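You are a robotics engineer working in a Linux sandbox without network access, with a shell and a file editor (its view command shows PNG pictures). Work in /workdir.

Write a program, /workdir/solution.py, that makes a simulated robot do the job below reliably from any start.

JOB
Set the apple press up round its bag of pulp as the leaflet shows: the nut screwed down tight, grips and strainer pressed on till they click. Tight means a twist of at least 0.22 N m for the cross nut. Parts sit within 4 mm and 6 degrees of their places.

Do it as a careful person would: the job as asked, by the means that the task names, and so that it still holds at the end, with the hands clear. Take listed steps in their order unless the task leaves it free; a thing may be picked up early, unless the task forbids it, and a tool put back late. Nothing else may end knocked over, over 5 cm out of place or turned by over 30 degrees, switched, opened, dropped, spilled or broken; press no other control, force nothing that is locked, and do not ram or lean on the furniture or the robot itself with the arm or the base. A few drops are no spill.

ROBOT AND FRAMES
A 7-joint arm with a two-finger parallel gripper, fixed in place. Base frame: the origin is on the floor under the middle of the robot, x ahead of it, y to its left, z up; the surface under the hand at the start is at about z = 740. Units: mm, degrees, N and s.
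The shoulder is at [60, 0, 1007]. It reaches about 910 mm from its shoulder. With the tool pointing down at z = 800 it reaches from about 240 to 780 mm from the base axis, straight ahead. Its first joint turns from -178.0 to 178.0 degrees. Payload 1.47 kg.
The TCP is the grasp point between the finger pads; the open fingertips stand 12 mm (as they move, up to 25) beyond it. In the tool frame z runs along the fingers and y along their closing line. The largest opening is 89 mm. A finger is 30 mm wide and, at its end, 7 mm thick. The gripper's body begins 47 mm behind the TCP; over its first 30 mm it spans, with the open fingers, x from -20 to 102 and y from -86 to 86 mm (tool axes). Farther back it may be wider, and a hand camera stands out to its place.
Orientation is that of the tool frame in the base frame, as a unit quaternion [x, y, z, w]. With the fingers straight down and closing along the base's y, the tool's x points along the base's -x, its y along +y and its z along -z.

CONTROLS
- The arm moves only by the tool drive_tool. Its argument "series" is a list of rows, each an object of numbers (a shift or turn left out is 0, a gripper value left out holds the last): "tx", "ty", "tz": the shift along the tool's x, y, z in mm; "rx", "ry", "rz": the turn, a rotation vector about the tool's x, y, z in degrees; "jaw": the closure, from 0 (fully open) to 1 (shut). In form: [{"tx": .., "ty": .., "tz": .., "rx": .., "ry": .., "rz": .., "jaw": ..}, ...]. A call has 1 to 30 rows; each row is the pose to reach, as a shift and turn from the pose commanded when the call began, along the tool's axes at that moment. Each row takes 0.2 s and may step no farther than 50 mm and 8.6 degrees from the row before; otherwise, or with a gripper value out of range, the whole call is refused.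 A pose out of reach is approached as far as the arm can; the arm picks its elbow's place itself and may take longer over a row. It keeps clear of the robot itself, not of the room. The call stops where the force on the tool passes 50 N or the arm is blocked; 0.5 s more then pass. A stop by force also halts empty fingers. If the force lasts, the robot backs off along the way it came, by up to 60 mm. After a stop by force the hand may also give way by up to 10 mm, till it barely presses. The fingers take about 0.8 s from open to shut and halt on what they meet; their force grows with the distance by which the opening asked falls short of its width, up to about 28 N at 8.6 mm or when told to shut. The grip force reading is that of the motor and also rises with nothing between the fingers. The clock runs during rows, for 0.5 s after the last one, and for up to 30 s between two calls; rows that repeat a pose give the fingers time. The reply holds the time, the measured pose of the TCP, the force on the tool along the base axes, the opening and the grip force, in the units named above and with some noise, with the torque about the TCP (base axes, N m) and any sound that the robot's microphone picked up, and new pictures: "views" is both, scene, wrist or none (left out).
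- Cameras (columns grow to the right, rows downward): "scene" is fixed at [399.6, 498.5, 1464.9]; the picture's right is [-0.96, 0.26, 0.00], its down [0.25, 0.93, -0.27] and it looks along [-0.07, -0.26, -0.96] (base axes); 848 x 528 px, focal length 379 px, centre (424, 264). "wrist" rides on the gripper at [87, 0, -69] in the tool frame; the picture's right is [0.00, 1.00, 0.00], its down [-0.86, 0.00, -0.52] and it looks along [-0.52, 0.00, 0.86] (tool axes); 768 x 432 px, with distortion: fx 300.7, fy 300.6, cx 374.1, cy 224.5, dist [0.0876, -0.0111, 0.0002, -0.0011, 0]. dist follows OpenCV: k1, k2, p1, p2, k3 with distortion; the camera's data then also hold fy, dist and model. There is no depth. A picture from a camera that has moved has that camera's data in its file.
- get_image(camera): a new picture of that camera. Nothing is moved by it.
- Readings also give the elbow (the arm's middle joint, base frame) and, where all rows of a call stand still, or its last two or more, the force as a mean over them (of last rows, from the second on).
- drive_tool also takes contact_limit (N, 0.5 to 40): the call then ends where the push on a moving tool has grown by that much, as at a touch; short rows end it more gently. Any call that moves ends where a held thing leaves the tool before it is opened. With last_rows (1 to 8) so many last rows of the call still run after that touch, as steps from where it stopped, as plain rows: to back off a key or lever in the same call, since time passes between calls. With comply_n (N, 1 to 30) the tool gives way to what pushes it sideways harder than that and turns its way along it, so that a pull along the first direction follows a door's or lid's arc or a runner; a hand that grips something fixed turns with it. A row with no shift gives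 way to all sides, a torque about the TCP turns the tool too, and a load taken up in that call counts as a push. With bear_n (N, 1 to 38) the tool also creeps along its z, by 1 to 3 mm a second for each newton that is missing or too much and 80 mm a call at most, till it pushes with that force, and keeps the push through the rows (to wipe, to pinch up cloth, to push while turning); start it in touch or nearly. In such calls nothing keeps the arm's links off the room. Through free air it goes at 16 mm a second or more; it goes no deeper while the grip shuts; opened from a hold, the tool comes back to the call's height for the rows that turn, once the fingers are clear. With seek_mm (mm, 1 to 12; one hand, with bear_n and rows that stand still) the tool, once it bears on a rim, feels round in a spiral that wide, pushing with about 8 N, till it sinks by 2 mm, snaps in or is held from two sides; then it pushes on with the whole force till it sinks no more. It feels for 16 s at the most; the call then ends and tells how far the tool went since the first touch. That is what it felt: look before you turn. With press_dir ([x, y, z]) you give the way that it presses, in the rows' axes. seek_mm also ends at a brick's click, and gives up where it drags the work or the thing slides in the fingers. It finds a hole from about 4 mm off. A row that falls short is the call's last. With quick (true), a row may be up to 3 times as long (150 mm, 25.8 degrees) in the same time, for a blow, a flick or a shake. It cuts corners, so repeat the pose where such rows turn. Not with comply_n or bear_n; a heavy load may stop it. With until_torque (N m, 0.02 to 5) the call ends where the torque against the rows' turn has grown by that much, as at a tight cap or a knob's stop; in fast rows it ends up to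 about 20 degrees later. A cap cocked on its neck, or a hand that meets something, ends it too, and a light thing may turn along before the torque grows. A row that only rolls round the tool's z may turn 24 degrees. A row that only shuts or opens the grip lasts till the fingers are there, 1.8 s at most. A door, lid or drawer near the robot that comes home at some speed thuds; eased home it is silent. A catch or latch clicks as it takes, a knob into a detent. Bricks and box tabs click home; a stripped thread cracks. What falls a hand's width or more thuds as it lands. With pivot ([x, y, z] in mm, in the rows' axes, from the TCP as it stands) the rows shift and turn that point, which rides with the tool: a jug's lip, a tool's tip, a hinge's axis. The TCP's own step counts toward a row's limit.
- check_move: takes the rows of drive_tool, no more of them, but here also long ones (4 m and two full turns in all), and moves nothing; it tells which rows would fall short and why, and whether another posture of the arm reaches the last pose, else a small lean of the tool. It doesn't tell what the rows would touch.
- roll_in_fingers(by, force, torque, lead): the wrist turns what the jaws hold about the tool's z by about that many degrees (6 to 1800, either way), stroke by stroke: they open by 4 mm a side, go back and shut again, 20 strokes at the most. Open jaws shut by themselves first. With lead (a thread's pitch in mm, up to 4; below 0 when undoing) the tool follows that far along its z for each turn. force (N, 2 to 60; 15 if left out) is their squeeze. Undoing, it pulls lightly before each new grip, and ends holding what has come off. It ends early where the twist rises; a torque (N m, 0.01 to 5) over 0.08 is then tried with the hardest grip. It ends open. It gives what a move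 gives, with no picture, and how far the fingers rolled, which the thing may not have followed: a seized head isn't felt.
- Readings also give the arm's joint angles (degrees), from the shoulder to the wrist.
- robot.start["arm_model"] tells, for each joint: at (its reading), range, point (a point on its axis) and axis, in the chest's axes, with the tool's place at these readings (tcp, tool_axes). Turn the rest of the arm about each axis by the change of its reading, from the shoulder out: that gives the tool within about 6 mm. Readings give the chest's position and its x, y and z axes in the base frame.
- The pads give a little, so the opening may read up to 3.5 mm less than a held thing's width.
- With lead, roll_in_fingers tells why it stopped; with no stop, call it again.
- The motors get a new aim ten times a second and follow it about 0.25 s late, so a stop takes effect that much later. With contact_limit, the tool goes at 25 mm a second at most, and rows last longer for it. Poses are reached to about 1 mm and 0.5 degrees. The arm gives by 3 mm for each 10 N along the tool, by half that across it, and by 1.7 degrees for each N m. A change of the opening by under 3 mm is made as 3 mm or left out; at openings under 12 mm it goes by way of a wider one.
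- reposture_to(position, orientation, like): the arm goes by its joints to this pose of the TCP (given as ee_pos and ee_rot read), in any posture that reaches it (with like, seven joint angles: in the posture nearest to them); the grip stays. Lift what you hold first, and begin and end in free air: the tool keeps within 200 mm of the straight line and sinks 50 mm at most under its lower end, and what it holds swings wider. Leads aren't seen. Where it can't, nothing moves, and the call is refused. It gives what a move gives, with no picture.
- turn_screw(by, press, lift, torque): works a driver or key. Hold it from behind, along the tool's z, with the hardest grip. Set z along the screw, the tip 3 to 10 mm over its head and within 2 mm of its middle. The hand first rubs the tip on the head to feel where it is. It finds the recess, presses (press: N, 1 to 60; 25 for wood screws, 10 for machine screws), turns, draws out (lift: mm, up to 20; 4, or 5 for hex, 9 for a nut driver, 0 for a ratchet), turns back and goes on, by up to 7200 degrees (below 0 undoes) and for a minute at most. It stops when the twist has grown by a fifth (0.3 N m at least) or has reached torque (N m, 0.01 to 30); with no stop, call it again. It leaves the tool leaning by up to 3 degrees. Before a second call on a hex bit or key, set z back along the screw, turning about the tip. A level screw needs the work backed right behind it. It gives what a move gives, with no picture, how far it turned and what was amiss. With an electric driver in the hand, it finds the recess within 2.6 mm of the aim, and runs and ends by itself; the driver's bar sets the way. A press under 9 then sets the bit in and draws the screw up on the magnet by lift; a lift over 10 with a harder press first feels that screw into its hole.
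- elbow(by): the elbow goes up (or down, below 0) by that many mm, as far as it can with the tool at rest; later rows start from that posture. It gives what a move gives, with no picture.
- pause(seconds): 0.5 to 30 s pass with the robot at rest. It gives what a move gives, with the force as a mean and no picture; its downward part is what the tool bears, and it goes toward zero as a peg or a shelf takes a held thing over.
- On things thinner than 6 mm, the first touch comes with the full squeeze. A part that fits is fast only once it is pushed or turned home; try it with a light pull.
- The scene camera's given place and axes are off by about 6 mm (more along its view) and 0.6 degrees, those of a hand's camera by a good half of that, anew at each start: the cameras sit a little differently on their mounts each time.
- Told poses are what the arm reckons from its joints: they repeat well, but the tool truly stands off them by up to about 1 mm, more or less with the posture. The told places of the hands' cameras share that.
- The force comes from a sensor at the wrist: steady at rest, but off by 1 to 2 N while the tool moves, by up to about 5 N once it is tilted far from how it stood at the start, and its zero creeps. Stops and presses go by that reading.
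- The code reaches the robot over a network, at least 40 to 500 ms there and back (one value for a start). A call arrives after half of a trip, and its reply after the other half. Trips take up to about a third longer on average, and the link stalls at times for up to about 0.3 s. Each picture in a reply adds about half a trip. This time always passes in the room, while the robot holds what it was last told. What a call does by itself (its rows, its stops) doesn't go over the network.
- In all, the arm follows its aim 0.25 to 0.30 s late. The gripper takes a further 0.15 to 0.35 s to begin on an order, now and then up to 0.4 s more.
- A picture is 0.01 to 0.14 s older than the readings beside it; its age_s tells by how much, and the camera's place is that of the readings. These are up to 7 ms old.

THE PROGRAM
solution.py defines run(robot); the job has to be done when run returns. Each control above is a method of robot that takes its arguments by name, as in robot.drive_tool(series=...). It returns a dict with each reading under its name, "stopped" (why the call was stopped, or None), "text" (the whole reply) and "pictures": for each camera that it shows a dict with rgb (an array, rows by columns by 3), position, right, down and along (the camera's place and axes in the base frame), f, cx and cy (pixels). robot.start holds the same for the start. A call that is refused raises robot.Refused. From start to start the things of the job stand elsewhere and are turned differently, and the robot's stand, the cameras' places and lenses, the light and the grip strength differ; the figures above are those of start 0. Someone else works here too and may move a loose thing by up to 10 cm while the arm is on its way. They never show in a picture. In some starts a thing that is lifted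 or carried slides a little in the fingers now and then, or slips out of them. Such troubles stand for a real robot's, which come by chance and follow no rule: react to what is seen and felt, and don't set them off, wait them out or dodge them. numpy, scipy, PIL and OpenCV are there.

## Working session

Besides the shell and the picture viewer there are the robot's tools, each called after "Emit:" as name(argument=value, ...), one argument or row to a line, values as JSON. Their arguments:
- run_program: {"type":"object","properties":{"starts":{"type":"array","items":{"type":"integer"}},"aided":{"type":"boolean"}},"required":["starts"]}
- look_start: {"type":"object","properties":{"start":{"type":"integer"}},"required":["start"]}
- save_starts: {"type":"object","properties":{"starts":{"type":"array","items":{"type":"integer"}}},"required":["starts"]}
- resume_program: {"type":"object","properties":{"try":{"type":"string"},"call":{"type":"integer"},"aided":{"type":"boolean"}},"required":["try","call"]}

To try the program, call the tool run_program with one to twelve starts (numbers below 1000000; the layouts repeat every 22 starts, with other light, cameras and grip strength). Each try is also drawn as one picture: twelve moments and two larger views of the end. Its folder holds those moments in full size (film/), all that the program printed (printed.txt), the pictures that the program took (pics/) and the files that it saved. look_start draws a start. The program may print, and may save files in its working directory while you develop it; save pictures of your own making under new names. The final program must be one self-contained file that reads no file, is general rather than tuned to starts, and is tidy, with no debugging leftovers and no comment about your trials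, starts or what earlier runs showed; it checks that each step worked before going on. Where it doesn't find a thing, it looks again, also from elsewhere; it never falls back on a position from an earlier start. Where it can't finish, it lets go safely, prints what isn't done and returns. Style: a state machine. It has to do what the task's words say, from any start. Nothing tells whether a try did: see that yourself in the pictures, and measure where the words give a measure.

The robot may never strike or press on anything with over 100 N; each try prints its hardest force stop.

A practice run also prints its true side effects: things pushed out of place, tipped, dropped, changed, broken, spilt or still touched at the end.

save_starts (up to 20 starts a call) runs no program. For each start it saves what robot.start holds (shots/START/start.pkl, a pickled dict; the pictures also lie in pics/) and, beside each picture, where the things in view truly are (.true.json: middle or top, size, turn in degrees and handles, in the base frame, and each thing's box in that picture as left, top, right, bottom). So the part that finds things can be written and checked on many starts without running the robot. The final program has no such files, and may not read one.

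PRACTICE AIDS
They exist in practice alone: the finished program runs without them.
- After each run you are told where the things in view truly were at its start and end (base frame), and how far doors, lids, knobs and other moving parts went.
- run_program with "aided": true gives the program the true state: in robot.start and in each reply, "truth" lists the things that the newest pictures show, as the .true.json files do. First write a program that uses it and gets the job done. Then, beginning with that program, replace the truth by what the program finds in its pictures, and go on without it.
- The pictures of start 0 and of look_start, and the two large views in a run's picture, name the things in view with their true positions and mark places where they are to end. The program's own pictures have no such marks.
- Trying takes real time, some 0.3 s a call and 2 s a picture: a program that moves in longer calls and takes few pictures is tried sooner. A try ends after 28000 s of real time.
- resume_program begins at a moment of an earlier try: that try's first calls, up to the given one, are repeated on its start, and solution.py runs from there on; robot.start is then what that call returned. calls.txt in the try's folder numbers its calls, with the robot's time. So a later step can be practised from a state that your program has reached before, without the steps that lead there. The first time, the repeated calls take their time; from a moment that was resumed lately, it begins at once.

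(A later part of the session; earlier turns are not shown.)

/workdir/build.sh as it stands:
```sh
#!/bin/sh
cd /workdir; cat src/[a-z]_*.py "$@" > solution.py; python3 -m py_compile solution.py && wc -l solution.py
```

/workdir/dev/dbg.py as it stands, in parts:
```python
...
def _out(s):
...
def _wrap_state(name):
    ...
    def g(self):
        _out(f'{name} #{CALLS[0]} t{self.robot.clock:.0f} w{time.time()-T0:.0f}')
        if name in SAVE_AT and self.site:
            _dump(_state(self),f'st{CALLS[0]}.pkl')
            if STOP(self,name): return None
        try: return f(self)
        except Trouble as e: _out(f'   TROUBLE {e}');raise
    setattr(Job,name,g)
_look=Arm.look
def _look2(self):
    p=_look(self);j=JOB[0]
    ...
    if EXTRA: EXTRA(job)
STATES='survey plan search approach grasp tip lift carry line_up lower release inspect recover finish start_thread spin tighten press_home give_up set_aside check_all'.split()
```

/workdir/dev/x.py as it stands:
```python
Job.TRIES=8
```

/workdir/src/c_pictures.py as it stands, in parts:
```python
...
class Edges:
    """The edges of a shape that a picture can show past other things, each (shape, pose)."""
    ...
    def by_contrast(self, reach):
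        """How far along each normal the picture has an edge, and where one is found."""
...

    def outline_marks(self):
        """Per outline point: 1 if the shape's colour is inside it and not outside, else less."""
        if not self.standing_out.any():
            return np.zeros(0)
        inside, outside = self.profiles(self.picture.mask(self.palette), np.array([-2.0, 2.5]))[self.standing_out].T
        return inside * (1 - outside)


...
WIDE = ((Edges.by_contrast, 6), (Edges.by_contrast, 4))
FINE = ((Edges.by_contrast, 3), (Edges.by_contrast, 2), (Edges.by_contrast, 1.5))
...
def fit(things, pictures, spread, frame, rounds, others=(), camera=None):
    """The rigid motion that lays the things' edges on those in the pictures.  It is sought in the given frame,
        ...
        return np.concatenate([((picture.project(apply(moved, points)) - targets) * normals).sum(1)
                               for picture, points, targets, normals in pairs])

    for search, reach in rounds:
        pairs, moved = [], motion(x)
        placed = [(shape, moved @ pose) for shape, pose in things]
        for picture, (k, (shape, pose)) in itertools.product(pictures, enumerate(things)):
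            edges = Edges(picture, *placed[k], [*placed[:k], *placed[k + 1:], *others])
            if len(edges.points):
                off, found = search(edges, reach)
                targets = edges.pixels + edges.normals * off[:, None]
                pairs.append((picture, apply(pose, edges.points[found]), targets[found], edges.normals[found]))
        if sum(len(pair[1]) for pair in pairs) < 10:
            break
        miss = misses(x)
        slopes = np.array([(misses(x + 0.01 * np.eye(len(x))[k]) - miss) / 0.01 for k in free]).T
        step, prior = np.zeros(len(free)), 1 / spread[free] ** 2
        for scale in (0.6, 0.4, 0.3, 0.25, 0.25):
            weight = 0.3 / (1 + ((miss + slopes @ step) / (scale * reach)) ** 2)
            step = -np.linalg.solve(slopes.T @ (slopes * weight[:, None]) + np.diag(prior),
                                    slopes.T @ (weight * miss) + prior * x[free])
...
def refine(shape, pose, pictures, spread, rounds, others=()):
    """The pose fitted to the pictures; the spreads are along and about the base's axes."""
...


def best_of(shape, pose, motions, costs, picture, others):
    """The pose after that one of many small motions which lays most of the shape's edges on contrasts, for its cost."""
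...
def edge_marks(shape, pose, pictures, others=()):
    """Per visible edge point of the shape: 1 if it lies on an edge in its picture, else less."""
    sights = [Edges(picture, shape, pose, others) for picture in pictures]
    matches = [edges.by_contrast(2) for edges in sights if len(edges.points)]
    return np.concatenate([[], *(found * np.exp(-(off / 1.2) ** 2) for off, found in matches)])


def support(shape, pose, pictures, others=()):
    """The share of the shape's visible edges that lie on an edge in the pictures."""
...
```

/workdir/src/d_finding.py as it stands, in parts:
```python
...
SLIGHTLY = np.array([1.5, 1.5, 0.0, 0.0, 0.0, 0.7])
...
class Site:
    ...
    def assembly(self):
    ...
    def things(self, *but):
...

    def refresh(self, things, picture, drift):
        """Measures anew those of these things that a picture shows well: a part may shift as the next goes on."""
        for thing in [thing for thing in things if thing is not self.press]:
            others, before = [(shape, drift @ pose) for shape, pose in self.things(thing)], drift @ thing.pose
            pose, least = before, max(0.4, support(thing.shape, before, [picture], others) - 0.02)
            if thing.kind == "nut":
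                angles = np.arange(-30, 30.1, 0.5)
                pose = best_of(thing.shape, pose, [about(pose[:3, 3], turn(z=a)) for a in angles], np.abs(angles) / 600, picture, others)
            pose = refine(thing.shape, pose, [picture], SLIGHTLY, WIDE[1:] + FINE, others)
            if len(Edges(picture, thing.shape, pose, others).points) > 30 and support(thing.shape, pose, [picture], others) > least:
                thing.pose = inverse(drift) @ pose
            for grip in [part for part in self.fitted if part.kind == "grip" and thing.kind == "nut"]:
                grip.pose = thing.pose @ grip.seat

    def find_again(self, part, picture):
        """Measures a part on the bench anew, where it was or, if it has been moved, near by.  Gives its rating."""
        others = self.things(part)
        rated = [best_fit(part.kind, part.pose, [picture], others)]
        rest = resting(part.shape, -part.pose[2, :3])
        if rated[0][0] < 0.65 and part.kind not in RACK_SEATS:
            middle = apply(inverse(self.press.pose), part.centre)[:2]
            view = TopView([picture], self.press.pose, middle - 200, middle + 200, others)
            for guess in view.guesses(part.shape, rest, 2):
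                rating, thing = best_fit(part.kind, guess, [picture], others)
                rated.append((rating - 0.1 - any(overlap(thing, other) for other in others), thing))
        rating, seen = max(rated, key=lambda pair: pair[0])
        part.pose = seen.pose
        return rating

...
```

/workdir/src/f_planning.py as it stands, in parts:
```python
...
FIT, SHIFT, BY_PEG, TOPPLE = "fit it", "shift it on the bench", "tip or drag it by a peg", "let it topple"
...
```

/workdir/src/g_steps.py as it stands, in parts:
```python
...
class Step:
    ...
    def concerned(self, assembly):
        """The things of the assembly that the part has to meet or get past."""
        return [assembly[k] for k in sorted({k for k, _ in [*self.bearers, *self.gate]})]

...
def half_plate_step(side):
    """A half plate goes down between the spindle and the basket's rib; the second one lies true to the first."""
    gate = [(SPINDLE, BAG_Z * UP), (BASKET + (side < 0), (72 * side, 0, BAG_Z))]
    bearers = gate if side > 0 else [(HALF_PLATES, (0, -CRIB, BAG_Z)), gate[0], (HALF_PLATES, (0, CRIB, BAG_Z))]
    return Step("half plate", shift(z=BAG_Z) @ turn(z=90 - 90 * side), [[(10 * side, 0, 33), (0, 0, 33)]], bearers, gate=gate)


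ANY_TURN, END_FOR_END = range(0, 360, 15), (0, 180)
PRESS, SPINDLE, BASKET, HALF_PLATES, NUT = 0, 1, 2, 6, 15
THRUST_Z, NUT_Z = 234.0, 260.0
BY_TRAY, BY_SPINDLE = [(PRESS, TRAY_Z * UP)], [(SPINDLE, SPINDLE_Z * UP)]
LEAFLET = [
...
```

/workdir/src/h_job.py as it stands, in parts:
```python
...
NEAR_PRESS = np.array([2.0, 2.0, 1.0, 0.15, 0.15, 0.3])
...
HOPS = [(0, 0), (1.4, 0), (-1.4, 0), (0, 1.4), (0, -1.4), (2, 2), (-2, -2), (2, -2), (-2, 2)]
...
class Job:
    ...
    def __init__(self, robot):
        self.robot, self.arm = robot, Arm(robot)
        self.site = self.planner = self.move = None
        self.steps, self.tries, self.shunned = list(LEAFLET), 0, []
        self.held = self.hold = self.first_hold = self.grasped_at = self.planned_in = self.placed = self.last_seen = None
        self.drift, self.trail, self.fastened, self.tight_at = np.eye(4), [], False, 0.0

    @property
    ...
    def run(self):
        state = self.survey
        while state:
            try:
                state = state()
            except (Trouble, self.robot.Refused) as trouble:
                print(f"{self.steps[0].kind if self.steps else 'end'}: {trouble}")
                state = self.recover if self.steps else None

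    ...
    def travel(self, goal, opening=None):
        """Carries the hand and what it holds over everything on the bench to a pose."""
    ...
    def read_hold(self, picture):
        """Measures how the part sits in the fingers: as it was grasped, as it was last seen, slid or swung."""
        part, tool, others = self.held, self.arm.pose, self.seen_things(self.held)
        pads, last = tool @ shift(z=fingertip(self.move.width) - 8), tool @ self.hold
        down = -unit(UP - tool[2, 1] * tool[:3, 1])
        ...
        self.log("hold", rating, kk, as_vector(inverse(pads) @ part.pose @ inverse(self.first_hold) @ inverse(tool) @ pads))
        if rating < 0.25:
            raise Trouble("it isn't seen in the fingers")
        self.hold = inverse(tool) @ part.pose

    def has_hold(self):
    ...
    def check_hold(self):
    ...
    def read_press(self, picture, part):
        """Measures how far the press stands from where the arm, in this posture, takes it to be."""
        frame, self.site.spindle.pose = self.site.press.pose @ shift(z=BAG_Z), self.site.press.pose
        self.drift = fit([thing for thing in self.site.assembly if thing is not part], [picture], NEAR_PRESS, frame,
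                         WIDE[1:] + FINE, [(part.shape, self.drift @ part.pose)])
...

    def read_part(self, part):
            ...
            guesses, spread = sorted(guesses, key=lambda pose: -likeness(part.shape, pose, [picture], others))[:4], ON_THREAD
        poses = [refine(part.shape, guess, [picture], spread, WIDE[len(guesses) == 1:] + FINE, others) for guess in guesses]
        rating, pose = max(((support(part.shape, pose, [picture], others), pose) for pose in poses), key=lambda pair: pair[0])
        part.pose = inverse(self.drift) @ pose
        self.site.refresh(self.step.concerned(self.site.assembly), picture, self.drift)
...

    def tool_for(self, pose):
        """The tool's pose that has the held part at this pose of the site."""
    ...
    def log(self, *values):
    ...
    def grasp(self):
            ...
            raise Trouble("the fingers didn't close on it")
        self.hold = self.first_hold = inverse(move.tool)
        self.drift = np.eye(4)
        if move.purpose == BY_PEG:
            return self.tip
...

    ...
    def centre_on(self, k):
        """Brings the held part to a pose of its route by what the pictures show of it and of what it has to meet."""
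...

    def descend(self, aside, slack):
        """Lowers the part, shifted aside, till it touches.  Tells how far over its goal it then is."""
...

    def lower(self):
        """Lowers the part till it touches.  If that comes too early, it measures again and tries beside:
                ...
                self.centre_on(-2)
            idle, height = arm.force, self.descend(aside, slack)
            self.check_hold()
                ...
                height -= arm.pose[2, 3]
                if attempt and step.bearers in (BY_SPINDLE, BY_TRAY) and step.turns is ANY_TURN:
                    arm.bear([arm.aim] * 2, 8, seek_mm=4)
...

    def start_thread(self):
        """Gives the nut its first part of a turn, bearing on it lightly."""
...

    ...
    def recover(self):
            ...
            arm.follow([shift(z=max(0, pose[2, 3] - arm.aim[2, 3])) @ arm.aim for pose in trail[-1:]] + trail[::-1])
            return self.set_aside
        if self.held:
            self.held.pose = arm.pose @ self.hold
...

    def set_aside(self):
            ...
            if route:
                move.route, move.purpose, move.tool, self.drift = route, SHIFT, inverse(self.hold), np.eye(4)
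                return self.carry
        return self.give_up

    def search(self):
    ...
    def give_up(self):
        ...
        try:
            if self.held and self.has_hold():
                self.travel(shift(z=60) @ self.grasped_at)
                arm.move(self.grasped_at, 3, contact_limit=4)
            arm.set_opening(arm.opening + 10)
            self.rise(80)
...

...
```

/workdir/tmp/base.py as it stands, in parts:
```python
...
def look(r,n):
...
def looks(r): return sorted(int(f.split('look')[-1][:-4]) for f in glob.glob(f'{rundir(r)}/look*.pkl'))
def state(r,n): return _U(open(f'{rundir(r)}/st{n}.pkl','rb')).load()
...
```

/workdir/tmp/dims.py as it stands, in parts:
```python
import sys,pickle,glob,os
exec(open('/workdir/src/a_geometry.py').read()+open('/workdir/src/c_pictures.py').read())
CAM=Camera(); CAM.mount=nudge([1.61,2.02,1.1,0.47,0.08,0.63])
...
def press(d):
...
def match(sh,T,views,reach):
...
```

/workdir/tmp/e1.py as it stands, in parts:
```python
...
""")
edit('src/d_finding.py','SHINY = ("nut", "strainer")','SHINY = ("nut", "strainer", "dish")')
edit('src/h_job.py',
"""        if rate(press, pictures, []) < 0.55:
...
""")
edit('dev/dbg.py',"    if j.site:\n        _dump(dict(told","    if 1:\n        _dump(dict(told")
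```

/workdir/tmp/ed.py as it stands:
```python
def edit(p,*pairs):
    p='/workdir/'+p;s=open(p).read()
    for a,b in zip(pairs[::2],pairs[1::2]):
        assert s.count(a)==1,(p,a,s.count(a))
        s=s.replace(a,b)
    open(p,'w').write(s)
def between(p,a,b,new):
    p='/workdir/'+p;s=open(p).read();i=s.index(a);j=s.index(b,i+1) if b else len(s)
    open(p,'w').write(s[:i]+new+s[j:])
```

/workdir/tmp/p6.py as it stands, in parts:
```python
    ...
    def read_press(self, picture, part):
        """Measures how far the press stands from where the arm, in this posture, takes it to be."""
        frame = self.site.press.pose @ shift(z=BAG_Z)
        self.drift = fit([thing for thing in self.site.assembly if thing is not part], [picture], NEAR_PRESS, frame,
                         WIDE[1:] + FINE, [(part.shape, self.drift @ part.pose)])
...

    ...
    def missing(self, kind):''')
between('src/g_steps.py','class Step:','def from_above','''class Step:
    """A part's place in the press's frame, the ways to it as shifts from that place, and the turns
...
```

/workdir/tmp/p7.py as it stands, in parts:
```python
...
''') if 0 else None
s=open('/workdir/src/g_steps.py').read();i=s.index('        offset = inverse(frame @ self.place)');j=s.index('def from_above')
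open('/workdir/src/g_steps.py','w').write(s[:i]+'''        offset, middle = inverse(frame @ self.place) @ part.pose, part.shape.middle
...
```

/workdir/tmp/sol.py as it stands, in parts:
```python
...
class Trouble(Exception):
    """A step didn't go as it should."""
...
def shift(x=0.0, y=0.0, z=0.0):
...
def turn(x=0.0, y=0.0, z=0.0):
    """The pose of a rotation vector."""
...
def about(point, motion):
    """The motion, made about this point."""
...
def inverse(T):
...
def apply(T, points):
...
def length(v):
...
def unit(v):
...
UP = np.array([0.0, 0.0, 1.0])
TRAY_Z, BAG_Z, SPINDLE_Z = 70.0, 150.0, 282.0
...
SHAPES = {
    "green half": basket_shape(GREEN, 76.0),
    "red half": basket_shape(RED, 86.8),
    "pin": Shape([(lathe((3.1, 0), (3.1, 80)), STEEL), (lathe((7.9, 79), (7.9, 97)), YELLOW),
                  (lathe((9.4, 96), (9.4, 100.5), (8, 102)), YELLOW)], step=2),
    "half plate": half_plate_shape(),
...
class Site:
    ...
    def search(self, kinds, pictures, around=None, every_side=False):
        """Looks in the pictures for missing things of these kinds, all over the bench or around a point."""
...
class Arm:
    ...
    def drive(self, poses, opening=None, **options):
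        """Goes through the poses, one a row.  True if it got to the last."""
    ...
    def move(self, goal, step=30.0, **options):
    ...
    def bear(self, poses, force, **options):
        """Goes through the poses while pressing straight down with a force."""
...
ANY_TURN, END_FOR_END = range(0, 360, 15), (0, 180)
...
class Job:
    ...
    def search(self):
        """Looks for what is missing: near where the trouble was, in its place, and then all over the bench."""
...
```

```bash
cd /workdir/tmp; python3 - <<'E'
from ed import *
edit('src/g_steps.py','gate = [(SPINDLE, BAG_Z * UP), (BASKET','gate = [(PRESS, BAG_Z * UP), (BASKET')
between('src/d_finding.py','    def refresh(self','    def find_again','''    def refresh(self, things, picture, drift):
        """Measures anew those of these things that a picture shows well: a part may shift as the next goes on."""
        for thing in [thing for thing in things if thing is not self.press]:
            others, before = [(shape, drift @ pose) for shape, pose in self.things(thing)], drift @ thing.pose
            guess, least = drift @ self.press.pose @ thing.seat, max(0.4, support(thing.shape, before, [picture], others) - 0.02)
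            if thing.kind == "nut":
                angles = np.arange(-30, 30.1, 0.5)
                guess = best_of(thing.shape, before, [about(before[:3, 3], turn(z=a)) for a in angles], np.abs(angles) / 600, picture, others)
            rating, pose = best_refined(thing.shape, [before, guess], [picture], SLIGHTLY, WIDE[1:] + FINE, others)
            if len(Edges(picture, thing.shape, pose, others).points) > 30 and rating > least:
                thing.pose = inverse(drift) @ pose
            for grip in [part for part in self.fitted if part.kind == "grip" and thing.kind == "nut"]:
                grip.pose = thing.pose @ grip.seat

''')
open('/workdir/src/c_pictures.py','a').write('''

def best_refined(shape, guesses, pictures, spread, rounds, others):
    """The support and pose of that guess which the pictures' edges bear out best once it is fitted to them."""
    poses = [refine(shape, guess, pictures, spread, rounds, others) for guess in guesses]
    return max(((support(shape, pose, pictures, others), pose) for pose in poses), key=lambda pair: pair[0])
''')
edit('src/h_job.py','''        poses = [refine(part.shape, guess, [picture], spread, WIDE[len(guesses) == 1:] + FINE, others) for guess in guesses]
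        rating, pose = max(((support(part.shape, pose, [picture], others), pose) for pose in poses), key=lambda pair: pair[0])
''','''        rating, pose = best_refined(part.shape, guesses, [picture], spread, WIDE[len(guesses) == 1:] + FINE, others)
''')
E
cat > t1.py <<'E'
from base import *
for s in (78,79,80,81,82,83,84,85,86,87):
    r=f'027_start{s}'
    for n in looks(r)[40:]:
        d=look(r,n)
        if d['held'] and d['held'].kind in('thrust plate','nut') and length((d['tool']-d['site'].press.pose)[:2,3])<40:
            site=d['site'];pic=d['pic'];held=[(d['held'].shape,d['tool']@d['hold'])]
            drift=fit(site.assembly,[pic],NEAR_PRESS,site.press.pose@shift(z=BAG_Z),WIDE[1:]+FINE,held)
            others=[(sh,drift@T) for sh,T in site.things(site.spindle,d['held'])]+held
            sp=SHAPES['spindle'];q=refine(sp,drift@site.press.pose,[pic],SLIGHTLY,WIDE[1:]+FINE,others)
            e=Edges(pic,sp,q,others);off,f=e.by_contrast(3);mm=off*length(apply(q,e.points)-pic.pose[:3,3])/300
            side=np.abs(e.normals[:,0])>.8
            w=(q-drift@site.press.pose)[:3,3];to=unit((pic.pose-q)[:3,3]*[1,1,0])
            print(r,n,d['held'].kind,len(off),'side out mm %.2f'%np.median(mm[f&side]),'end %.2f'%np.median(mm[f&~side]) if (f&~side).any() else '','toward cam %.2f across %.2f'%(w@to,np.cross(to,w)[2]))
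E
OMP_NUM_THREADS=1 python3 t1.py; tail -n +9 tp_all.txt
```

```text
== 8 |gr f1|re f1|pi f1|pi f1|ha f3|ha f3|bl f3|bl f3|bl f3(30,30)|bl f3(30,30)|bl f3|bl f5|th f1|nu t3 f1|gr f0|gr f1|di f6|st f2
== 9 |gr f1|re f1|pi f1|pi f1|ha f3|ha f3|bl f3|bl f3|bl f3(30,30)|bl f4|bl f3|bl f5|th f1|nu s1 t3 f0|gr f0|gr f2|di f6|st f3
== 10 |gr f1|re f1|pi f1|pi f2|ha f3(30,30)|ha f3|bl f3|bl f3|bl f3(30,30)|bl f3|bl f4|bl f4|th f1|nu s1 t3 f0|gr f0|gr f1|di f2|st f2Traceback (most recent call last):
  File "/workdir/tmp/t1.py", line 11, in <module>
    e=Edges(pic,sp,q,others);off,f=e.by_contrast(3);mm=off*length(apply(q,e.points)-pic.pose[:3,3])/300
                                   ~~~~~~~~~~~~~^^^
  File "/workdir/tmp/sol.py", line 539, in by_contrast
    values = self.profiles(self.picture.rgb, offsets)
  File "/workdir/tmp/sol.py", line 527, in profiles
    return sum(sample(image, line + k * side) for k in (-1, 0, 1)) / 3
           ~~~^^^^^^^^^^^^^^^^^^^^^^^^^^^^^^^^^^^^^^^^^^^^^^^^^^^^
  File "/workdir/tmp/sol.py", line 527, in <genexpr>
    return sum(sample(image, line + k * side) for k in (-1, 0, 1)) / 3
               ~~~~~~^^^^^^^^^^^^^^^^^^^^^^^^
  File "/workdir/tmp/sol.py", line 484, in sample
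    return cv2.remap(image, np.ascontiguousarray(pixels, np.float32), None, cv2.INTER_LINEAR)
           ~~~~~~~~~^^^^^^^^^^^^^^^^^^^^^^^^^^^^^^^^^^^^^^^^^^^^^^^^^^^^^^^^^^^^^^^^^^^^^^^^^
cv2.error: OpenCV(4.12.0) /io/opencv/modules/imgproc/src/imgwarp.cpp:1703: error: (-215:Assertion failed) !_map1.empty() in function 'remap'
```

```bash
cd /workdir/tmp; python3 - <<'E'
from ed import *
edit('src/c_pictures.py','''    return cv2.remap(image,''','''    if not pixels.size:
        return np.zeros(pixels.shape[:2] + image.shape[2:])
    return cv2.remap(image,''',
'''    sights = [Edges(picture, shape, pose, others) for picture in pictures]
    matches = [edges.by_contrast(2) for edges in sights if len(edges.points)]
''','''    matches = [Edges(picture, shape, pose, others).by_contrast(2) for picture in pictures]
''',
'''            if len(edges.points):
                off, found = search(edges, reach)
                targets = edges.pixels + edges.normals * off[:, None]
                pairs.append((picture, apply(pose, edges.points[found]), targets[found], edges.normals[found]))
''','''            off, found = search(edges, reach)
            targets = edges.pixels + edges.normals * off[:, None]
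            pairs.append((picture, apply(pose, edges.points[found]), targets[found], edges.normals[found]))
''',
'''        if not self.standing_out.any():
            return np.zeros(0)
''','')
E
OMP_NUM_THREADS=1 python3 t1.py 2>&1 | grep -v Warn
```

```text
  return _methods._mean(a, axis=axis, dtype=dtype,
  ret = ret.dtype.type(ret / rcount)
027_start78 395 thrust plate 0 side out mm nan  toward cam 0.00 across 0.00
027_start78 451 nut 2 side out mm 0.05  toward cam 0.00 across 0.00
027_start78 457 nut 0 side out mm nan  toward cam 0.00 across 0.00
027_start79 585 thrust plate 0 side out mm nan  toward cam 0.00 across 0.00
027_start79 618 nut 0 side out mm nan  toward cam 0.00 across 0.00
027_start80 341 thrust plate 3 side out mm 0.12  toward cam 0.00 across 0.00
027_start80 400 nut 0 side out mm nan  toward cam 0.00 across 0.00
027_start81 340 thrust plate 0 side out mm nan  toward cam 0.00 across 0.00
027_start81 376 nut 0 side out mm nan  toward cam 0.00 across 0.00
027_start82 369 thrust plate 0 side out mm nan  toward cam 0.00 across 0.00
027_start82 404 nut 0 side out mm nan  toward cam 0.00 across 0.00
027_start83 343 thrust plate 0 side out mm nan  toward cam 0.00 across 0.00
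027_start83 401 nut 0 side out mm nan  toward cam 0.00 across 0.00
027_start84 359 thrust plate 0 side out mm nan  toward cam 0.00 across 0.00
027_start84 417 nut 0 side out mm nan  toward cam 0.00 across 0.00
027_start84 421 nut 0 side out mm nan  toward cam 0.00 across 0.00
027_start85 341 thrust plate 0 side out mm nan  toward cam 0.00 across 0.00
027_start85 377 nut 0 side out mm nan  toward cam 0.00 across 0.00
027_start86 518 thrust plate 0 side out mm nan  toward cam 0.00 across 0.00
027_start86 522 thrust plate 0 side out mm nan  toward cam 0.00 across 0.00
027_start86 557 nut 0 side out mm nan  toward cam 0.00 across 0.00
027_start87 333 thrust plate 0 side out mm nan  toward cam 0.00 across 0.00
027_start87 367 nut 0 side out mm nan  toward cam 0.00 across 0.00
027_start87 374 nut 0 side out mm nan  toward cam 0.00 across 0.00
```

```bash
cd /workdir/tmp; python3 - <<'E'
from ed import *
import re
edit('src/g_steps.py',
'''BY_TRAY, BY_SPINDLE = [(PRESS, TRAY_Z * UP)], [(SPINDLE, SPINDLE_Z * UP)]''','''BY_PRESS = [(PRESS, TRAY_Z * UP)]''',
'PRESS, SPINDLE, BASKET, HALF_PLATES, NUT = 0, 1, 2, 6, 15','PRESS, BASKET, HALF_PLATES, NUT = 0, 2, 6, 15',
'''        """The things of the assembly that the part has to meet or get past."""
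        return [assembly[k] for k in sorted({k for k, _ in [*self.bearers, *self.gate]})]''',
'''        """The parts of the assembly that this one has to meet or get past."""
        return [assembly[k] for k in sorted({k for k, _ in [*self.bearers, *self.gate]} - {PRESS})]''')
s=open('/workdir/src/g_steps.py').read().replace('BY_TRAY','BY_PRESS').replace('BY_SPINDLE','BY_PRESS');open('/workdir/src/g_steps.py','w').write(s)
edit('src/d_finding.py','        for thing in [thing for thing in things if thing is not self.press]:\n','        for thing in things:\n')
edit('src/h_job.py','''        frame, self.site.spindle.pose = self.site.press.pose @ shift(z=BAG_Z), self.site.press.pose
''','''        frame = self.site.press.pose @ shift(z=BAG_Z)
''','step.bearers in (BY_SPINDLE, BY_TRAY)','step.bearers is BY_PRESS')
s=open('/workdir/src/h_job.py').read().replace('site.spindle.pose','site.press.pose');open('/workdir/src/h_job.py','w').write(s)
E
cat > t1.py <<'E'
from base import *
import re
for f in sorted(glob.glob('/workdir/runs/02[0-7]*/log.txt')):
    r=f.split('/')[3];st=None;L=open(f).read().split('\n')
    for i,l in enumerate(L):
        m=re.match(r'   plan (.*?) (fit it|shift it|tip it|let it)\D*\S+ \[(.*?)\]',l)
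        if m: kind=m.group(1);org=np.array(m.group(3).split(),float)
        m=re.match(r'([a-z_]+) #(\d+) t(\d+)',l)
        if m:
            prev=st;st,n,t=m.group(1),int(m.group(2)),int(m.group(3))
            if st=='lift': t0=t
            if st=='recover' and prev in('lift','carry','line_up','lower'):
                try: s=state(r,n)
                except Exception as e: print(r,n,kind,prev,t-t0,L[i-1].strip());continue
                P=s['d']['site'].press.pose
                print(r,n,kind,prev,'t',t-t0,'moved',(s['aim'][:3,3]-org).round(),'from press %.0f'%length((s['aim']-P)[:2,3]),L[i-1].strip()[8:])
E
OMP_NUM_THREADS=1 python3 t1.py
```

```text
023_start49 185 pin lower t 276 moved [  38. -545.  175.] from press 107 it doesn't go into its place
023_start51 322 block lower t 80 moved [-158.  420.  211.] from press 47 it doesn't go into its place
023_start54 130 pin lift t 3 moved [ -1. -14. 106.] from press 426 the arm was stopped on its way
023_start54 270 block lift t 3 moved [ -3.  20. 135.] from press 496 the arm was stopped on its way
023_start54 505 nut carry t 9 moved [178. -23. 361.] from press 361 the arm was stopped on its way
026_start68 41 green half lift t 3 moved [  8. -38. 176.] from press 203 the arm was stopped on its way
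026_start68 393 nut carry t 10 moved [ 223. -403.  350.] from press 55 the arm was stopped on its way
026_start72 194 block lift t 3 moved [ 10. -12. 138.] from press 475 the arm was stopped on its way
026_start73 267 block lift t 4 moved [ 11.  12. 142.] from press 346 the arm was stopped on its way
026_start73 295 block lift t 5 moved [ -5. -12. 138.] from press 390 it isn't seen in the fingers
026_start73 301 block line_up t 14 moved [ -4. -13.  74.] from press 391 it isn't seen in the fingers
026_start73 308 block line_up t 28 moved [-496.  449.   49.] from press 416 it isn't seen in the fingers
026_start73 332 block lift t 5 moved [ 13.   1. 138.] from press 291 it isn't seen in the fingers
026_start73 338 block line_up t 20 moved [-13.   0.  74.] from press 312 it isn't seen in the fingers
026_start75 41 green half lift t 3 moved [-36. -10. 140.] from press 265 the arm was stopped on its way
026_start75 126 pin carry t 9 moved [ -12. -231.  403.] from press 205 the arm was stopped on its way
027_start73 194 block lift t 3 moved [ 20.  31. 139.] from press 386 it left the fingers
027_start73 266 block lift t 3 moved [ 11.  11. 138.] from press 347 it left the fingers
027_start78 228 block carry t 9 moved [-63. 275. 368.] from press 246 it left the fingers
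027_start78 572 grip lower t 111 moved [-317.  365.  324.] from press 63 it doesn't go into its place
027_start78 586 grip lower t 139 moved [-228.  151.   27.] from press 248 it doesn't go into its place
027_start78 598 grip lower t 165 moved [-228.  151.   27.] from press 248 it doesn't go into its place
027_start78 613 grip lower t 195 moved [-228.  151.   27.] from press 248 it doesn't go into its place
027_start78 626 grip lower t 223 moved [-228.  151.   27.] from press 248 it doesn't go into its place
027_start78 641 grip lower t 252 moved [-228.  151.   27.] from press 248 it doesn't go into its place
027_start78 656 grip lower t 282 moved [-228.  151.   27.] from press 248 it doesn't go into its place
027_start78 671 grip lower t 311 moved [-228.  151.   27.] from press 248 it doesn't go into its place
027_start79 209 half plate lower t 112 moved [-144.  283.  201.] from press 46 it doesn't go into its place
027_start79 327 half plate lower t 112 moved [-256.  110.  200.] from press 44 it doesn't go into its place
027_start79 554 thrust plate lift t 3 moved [ -2.   0. 107.] from press 470 it left the fingers
027_start80 567 strainer carry t 11 moved [  16. -156.  400.] from press 288 it left the fingers
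027_start84 69 red half lift t 2 moved [-35.  18. 160.] from press 251 it left the fingers
027_start84 576 dish line_up t 15 moved [ -71. -155.   40.] from press 271 it has slid too far in the fingers
027_start86 124 pin carry t 10 moved [   2. -320.  408.] from press 118 it left the fingers
027_start86 244 half plate lower t 118 moved [-30. 285. 203.] from press 49 it doesn't go into its place
027_start86 304 half plate carry t 8 moved [ -4. -27. 354.] from press 244 it left the fingers
```

```bash
cd /workdir/tmp; python3 - <<'E'
from ed import *
edit('src/h_job.py',
'''        self.drift, self.trail, self.fastened, self.tight_at = np.eye(4), [], False, 0.0
''','''        self.drift, self.trail, self.fastened, self.doubtful, self.tight_at = np.eye(4), [], False, False, 0.0
''',
'''        if rating < 0.25:
            raise Trouble("it isn't seen in the fingers")
''','''        if rating < 0.25:
            self.doubtful = True
            raise Trouble("it isn't seen in the fingers")
''',
'''        self.hold = self.first_hold = inverse(move.tool)
        self.drift = np.eye(4)
''','''        self.hold = self.first_hold = inverse(move.tool)
        self.drift, self.doubtful = np.eye(4), False
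''',
'''            return self.set_aside
''','''            return self.put_back if self.doubtful else self.set_aside
''',
'''                move.route, move.purpose, move.tool, self.drift = route, SHIFT, inverse(self.hold), np.eye(4)
                return self.carry
        return self.give_up
''','''                move.route, move.purpose, move.tool = route, SHIFT, inverse(self.hold)
                self.drift, self.doubtful = np.eye(4), True
                return self.carry
        return self.put_back

    def put_back(self):
        """Sets the held part down by feel where it was picked; how it then lies has to be seen."""
        self.travel(shift(z=100) @ self.grasped_at)
        self.arm.move(self.grasped_at, 4, contact_limit=4)
        self.move.purpose, self.drift = TOPPLE, np.eye(4)
        return self.release
''',
'''                self.travel(shift(z=60) @ self.grasped_at)
                arm.move(self.grasped_at, 3, contact_limit=4)
''','''                self.put_back()
''')
between('src/h_job.py','    def lower(self):','    def start_thread','''    def next_aside(self, aside, idle, hops):
        """Where to try next, from how the readings at the touch differ from the idle ones: the way that a bevel
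        pushes the part, else away from the spot of the rim round it that it stands on, else round about."""
        arm, press = self.arm, self.drift @ self.site.press.pose
        force, torque = arm.force - idle[0], 1000 * (arm.torque - idle[1])
        if length(force[:2]) > 1.4 and length(aside) < 3:
            return aside + 0.9 * unit(force[:2])
        if self.step.gate and force[2] > 2 and length(aside) < 4:
            spot = arm.pose[:2, 3] + (torque[[1, 0]] * [-1, 1] + (arm.pose @ self.hold - arm.pose)[2, 3] * force[:2]) / force[2]
            self.log("spot", (spot - press[:2, 3]) @ press[:2, :2])
            return aside - 1.2 * unit(spot - press[:2, 3])
        return press[:2, :2] @ next(hops, (0, 0))

    def lower(self):
        """Lowers the part till it touches.  If that comes too early, it measures again and tries beside."""
        arm, step, fitting = self.arm, self.step, self.move.purpose == FIT
        slack, hops, aside = step.slack if fitting else 4.0, iter(HOPS), np.zeros(2)
        for attempt in range(len(HOPS) + 1 if fitting else 2):
            if attempt:
                arm.move(shift(z=self.tool_for(self.move.route[-2])[2, 3] - arm.aim[2, 3]) @ arm.aim, 6)
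                self.centre_on(-2)
            idle, height = (arm.force, arm.torque), self.descend(aside, slack)
            self.check_hold()
            self.log("lowered", attempt, height, bool(arm.stopped), aside @ self.site.press.pose[:2, :2])
            if fitting and height >= slack:
                height -= arm.pose[2, 3]
                if attempt and step.bearers is BY_PRESS and step.turns is ANY_TURN:
                    arm.bear([arm.aim] * 2, 8, seek_mm=4)
                else:
                    arm.drive([shift(z=-2) @ arm.aim] * 3)
                height += arm.pose[2, 3]
                self.log("pushed", height, (arm.force - idle[0]) @ self.site.press.pose[:3, :3])
            if height < slack:
                return self.start_thread if step.kind == "nut" and fitting else self.release
            aside = self.next_aside(aside, idle, hops)
        raise Trouble("it doesn't go into its place")

''')
edit('src/h_job.py','self.descend(aside, slack)','self.descend(aside)','def descend(self, aside, slack)','def descend(self, aside)')
edit('dev/dbg.py','give_up set_aside','give_up set_aside put_back',
'''        except Trouble as e: _out(f'   TROUBLE {e}');raise
''','''        except Trouble as e: _out(f'   TROUBLE {e}');raise
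        except Exception as e:
            import traceback;_out('   TROUBLE CRASH '+traceback.format_exc());raise
''',
'''f'st{CALLS[0]}.pkl')''','''f'st{CALLS[0]}.pkl' if name!='recover' else f'st{CALLS[0]}r.pkl')''',
'''w{time.time()-T0:.0f}')''','''w{time.time()-T0:.0f}'+(f' ODD {self.arm.joints}' if abs(self.arm.joints[2])>15 else ''))''')
edit('src/h_job.py','''            except (Trouble, self.robot.Refused) as trouble:
                print(f"{self.steps[0]''','''            except Exception as trouble:
                print(f"{self.steps[0]''','''        except (Trouble, self.robot.Refused) as trouble:
            print(f"The hand''','''        except Exception as trouble:
            print(f"The hand''')
E
cd ..; ./build.sh dev/dbg.py dev/x.py; tail -n +12 tmp/tp_all.txt
```

```text
2213 solution.py
== 11 |gr f1|re f1|pi f1|pi f1|ha f3|ha f3|bl f3|bl f3|bl f3(30,30)|bl f4|bl f3|bl f8|th f1|nu t3 f1|gr f0|gr f0|di f7|st f3
== 12 |gr f2|re f1|pi f1|pi f2|ha f3(30,30)|ha f3|bl f3|bl f3|bl f6|bl f9|bl f3|bl f9|th f1(30,30)|nu s1 t3 f0|gr f0|gr f0|di f2|st f2
== 13 |gr f1|re f1|pi f1|pi f2|ha f3(30,30)|ha f3(30,30)|bl f3|bl f3|bl f3(30,30)|bl f3(30,30)|bl f4|bl f4|th f1|nu t7 f0|gr f0|gr f0|di f2|st f2
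== 14 |gr f1|re f1|pi f1|pi f1|ha f3|ha f3(30,30)|bl f3|bl f3|bl f4|bl f4|bl f4|bl f4|th f0|nu f2|gr f0|gr f4|di f4|st f2
== 15 |gr f1|re f1|pi f1|pi f1|ha f3|ha f3|bl f3|bl f5|bl f3|bl f4|bl f3|bl f4|th f1|nu t3 f1|gr f0|gr f0|di f2|st f2
```

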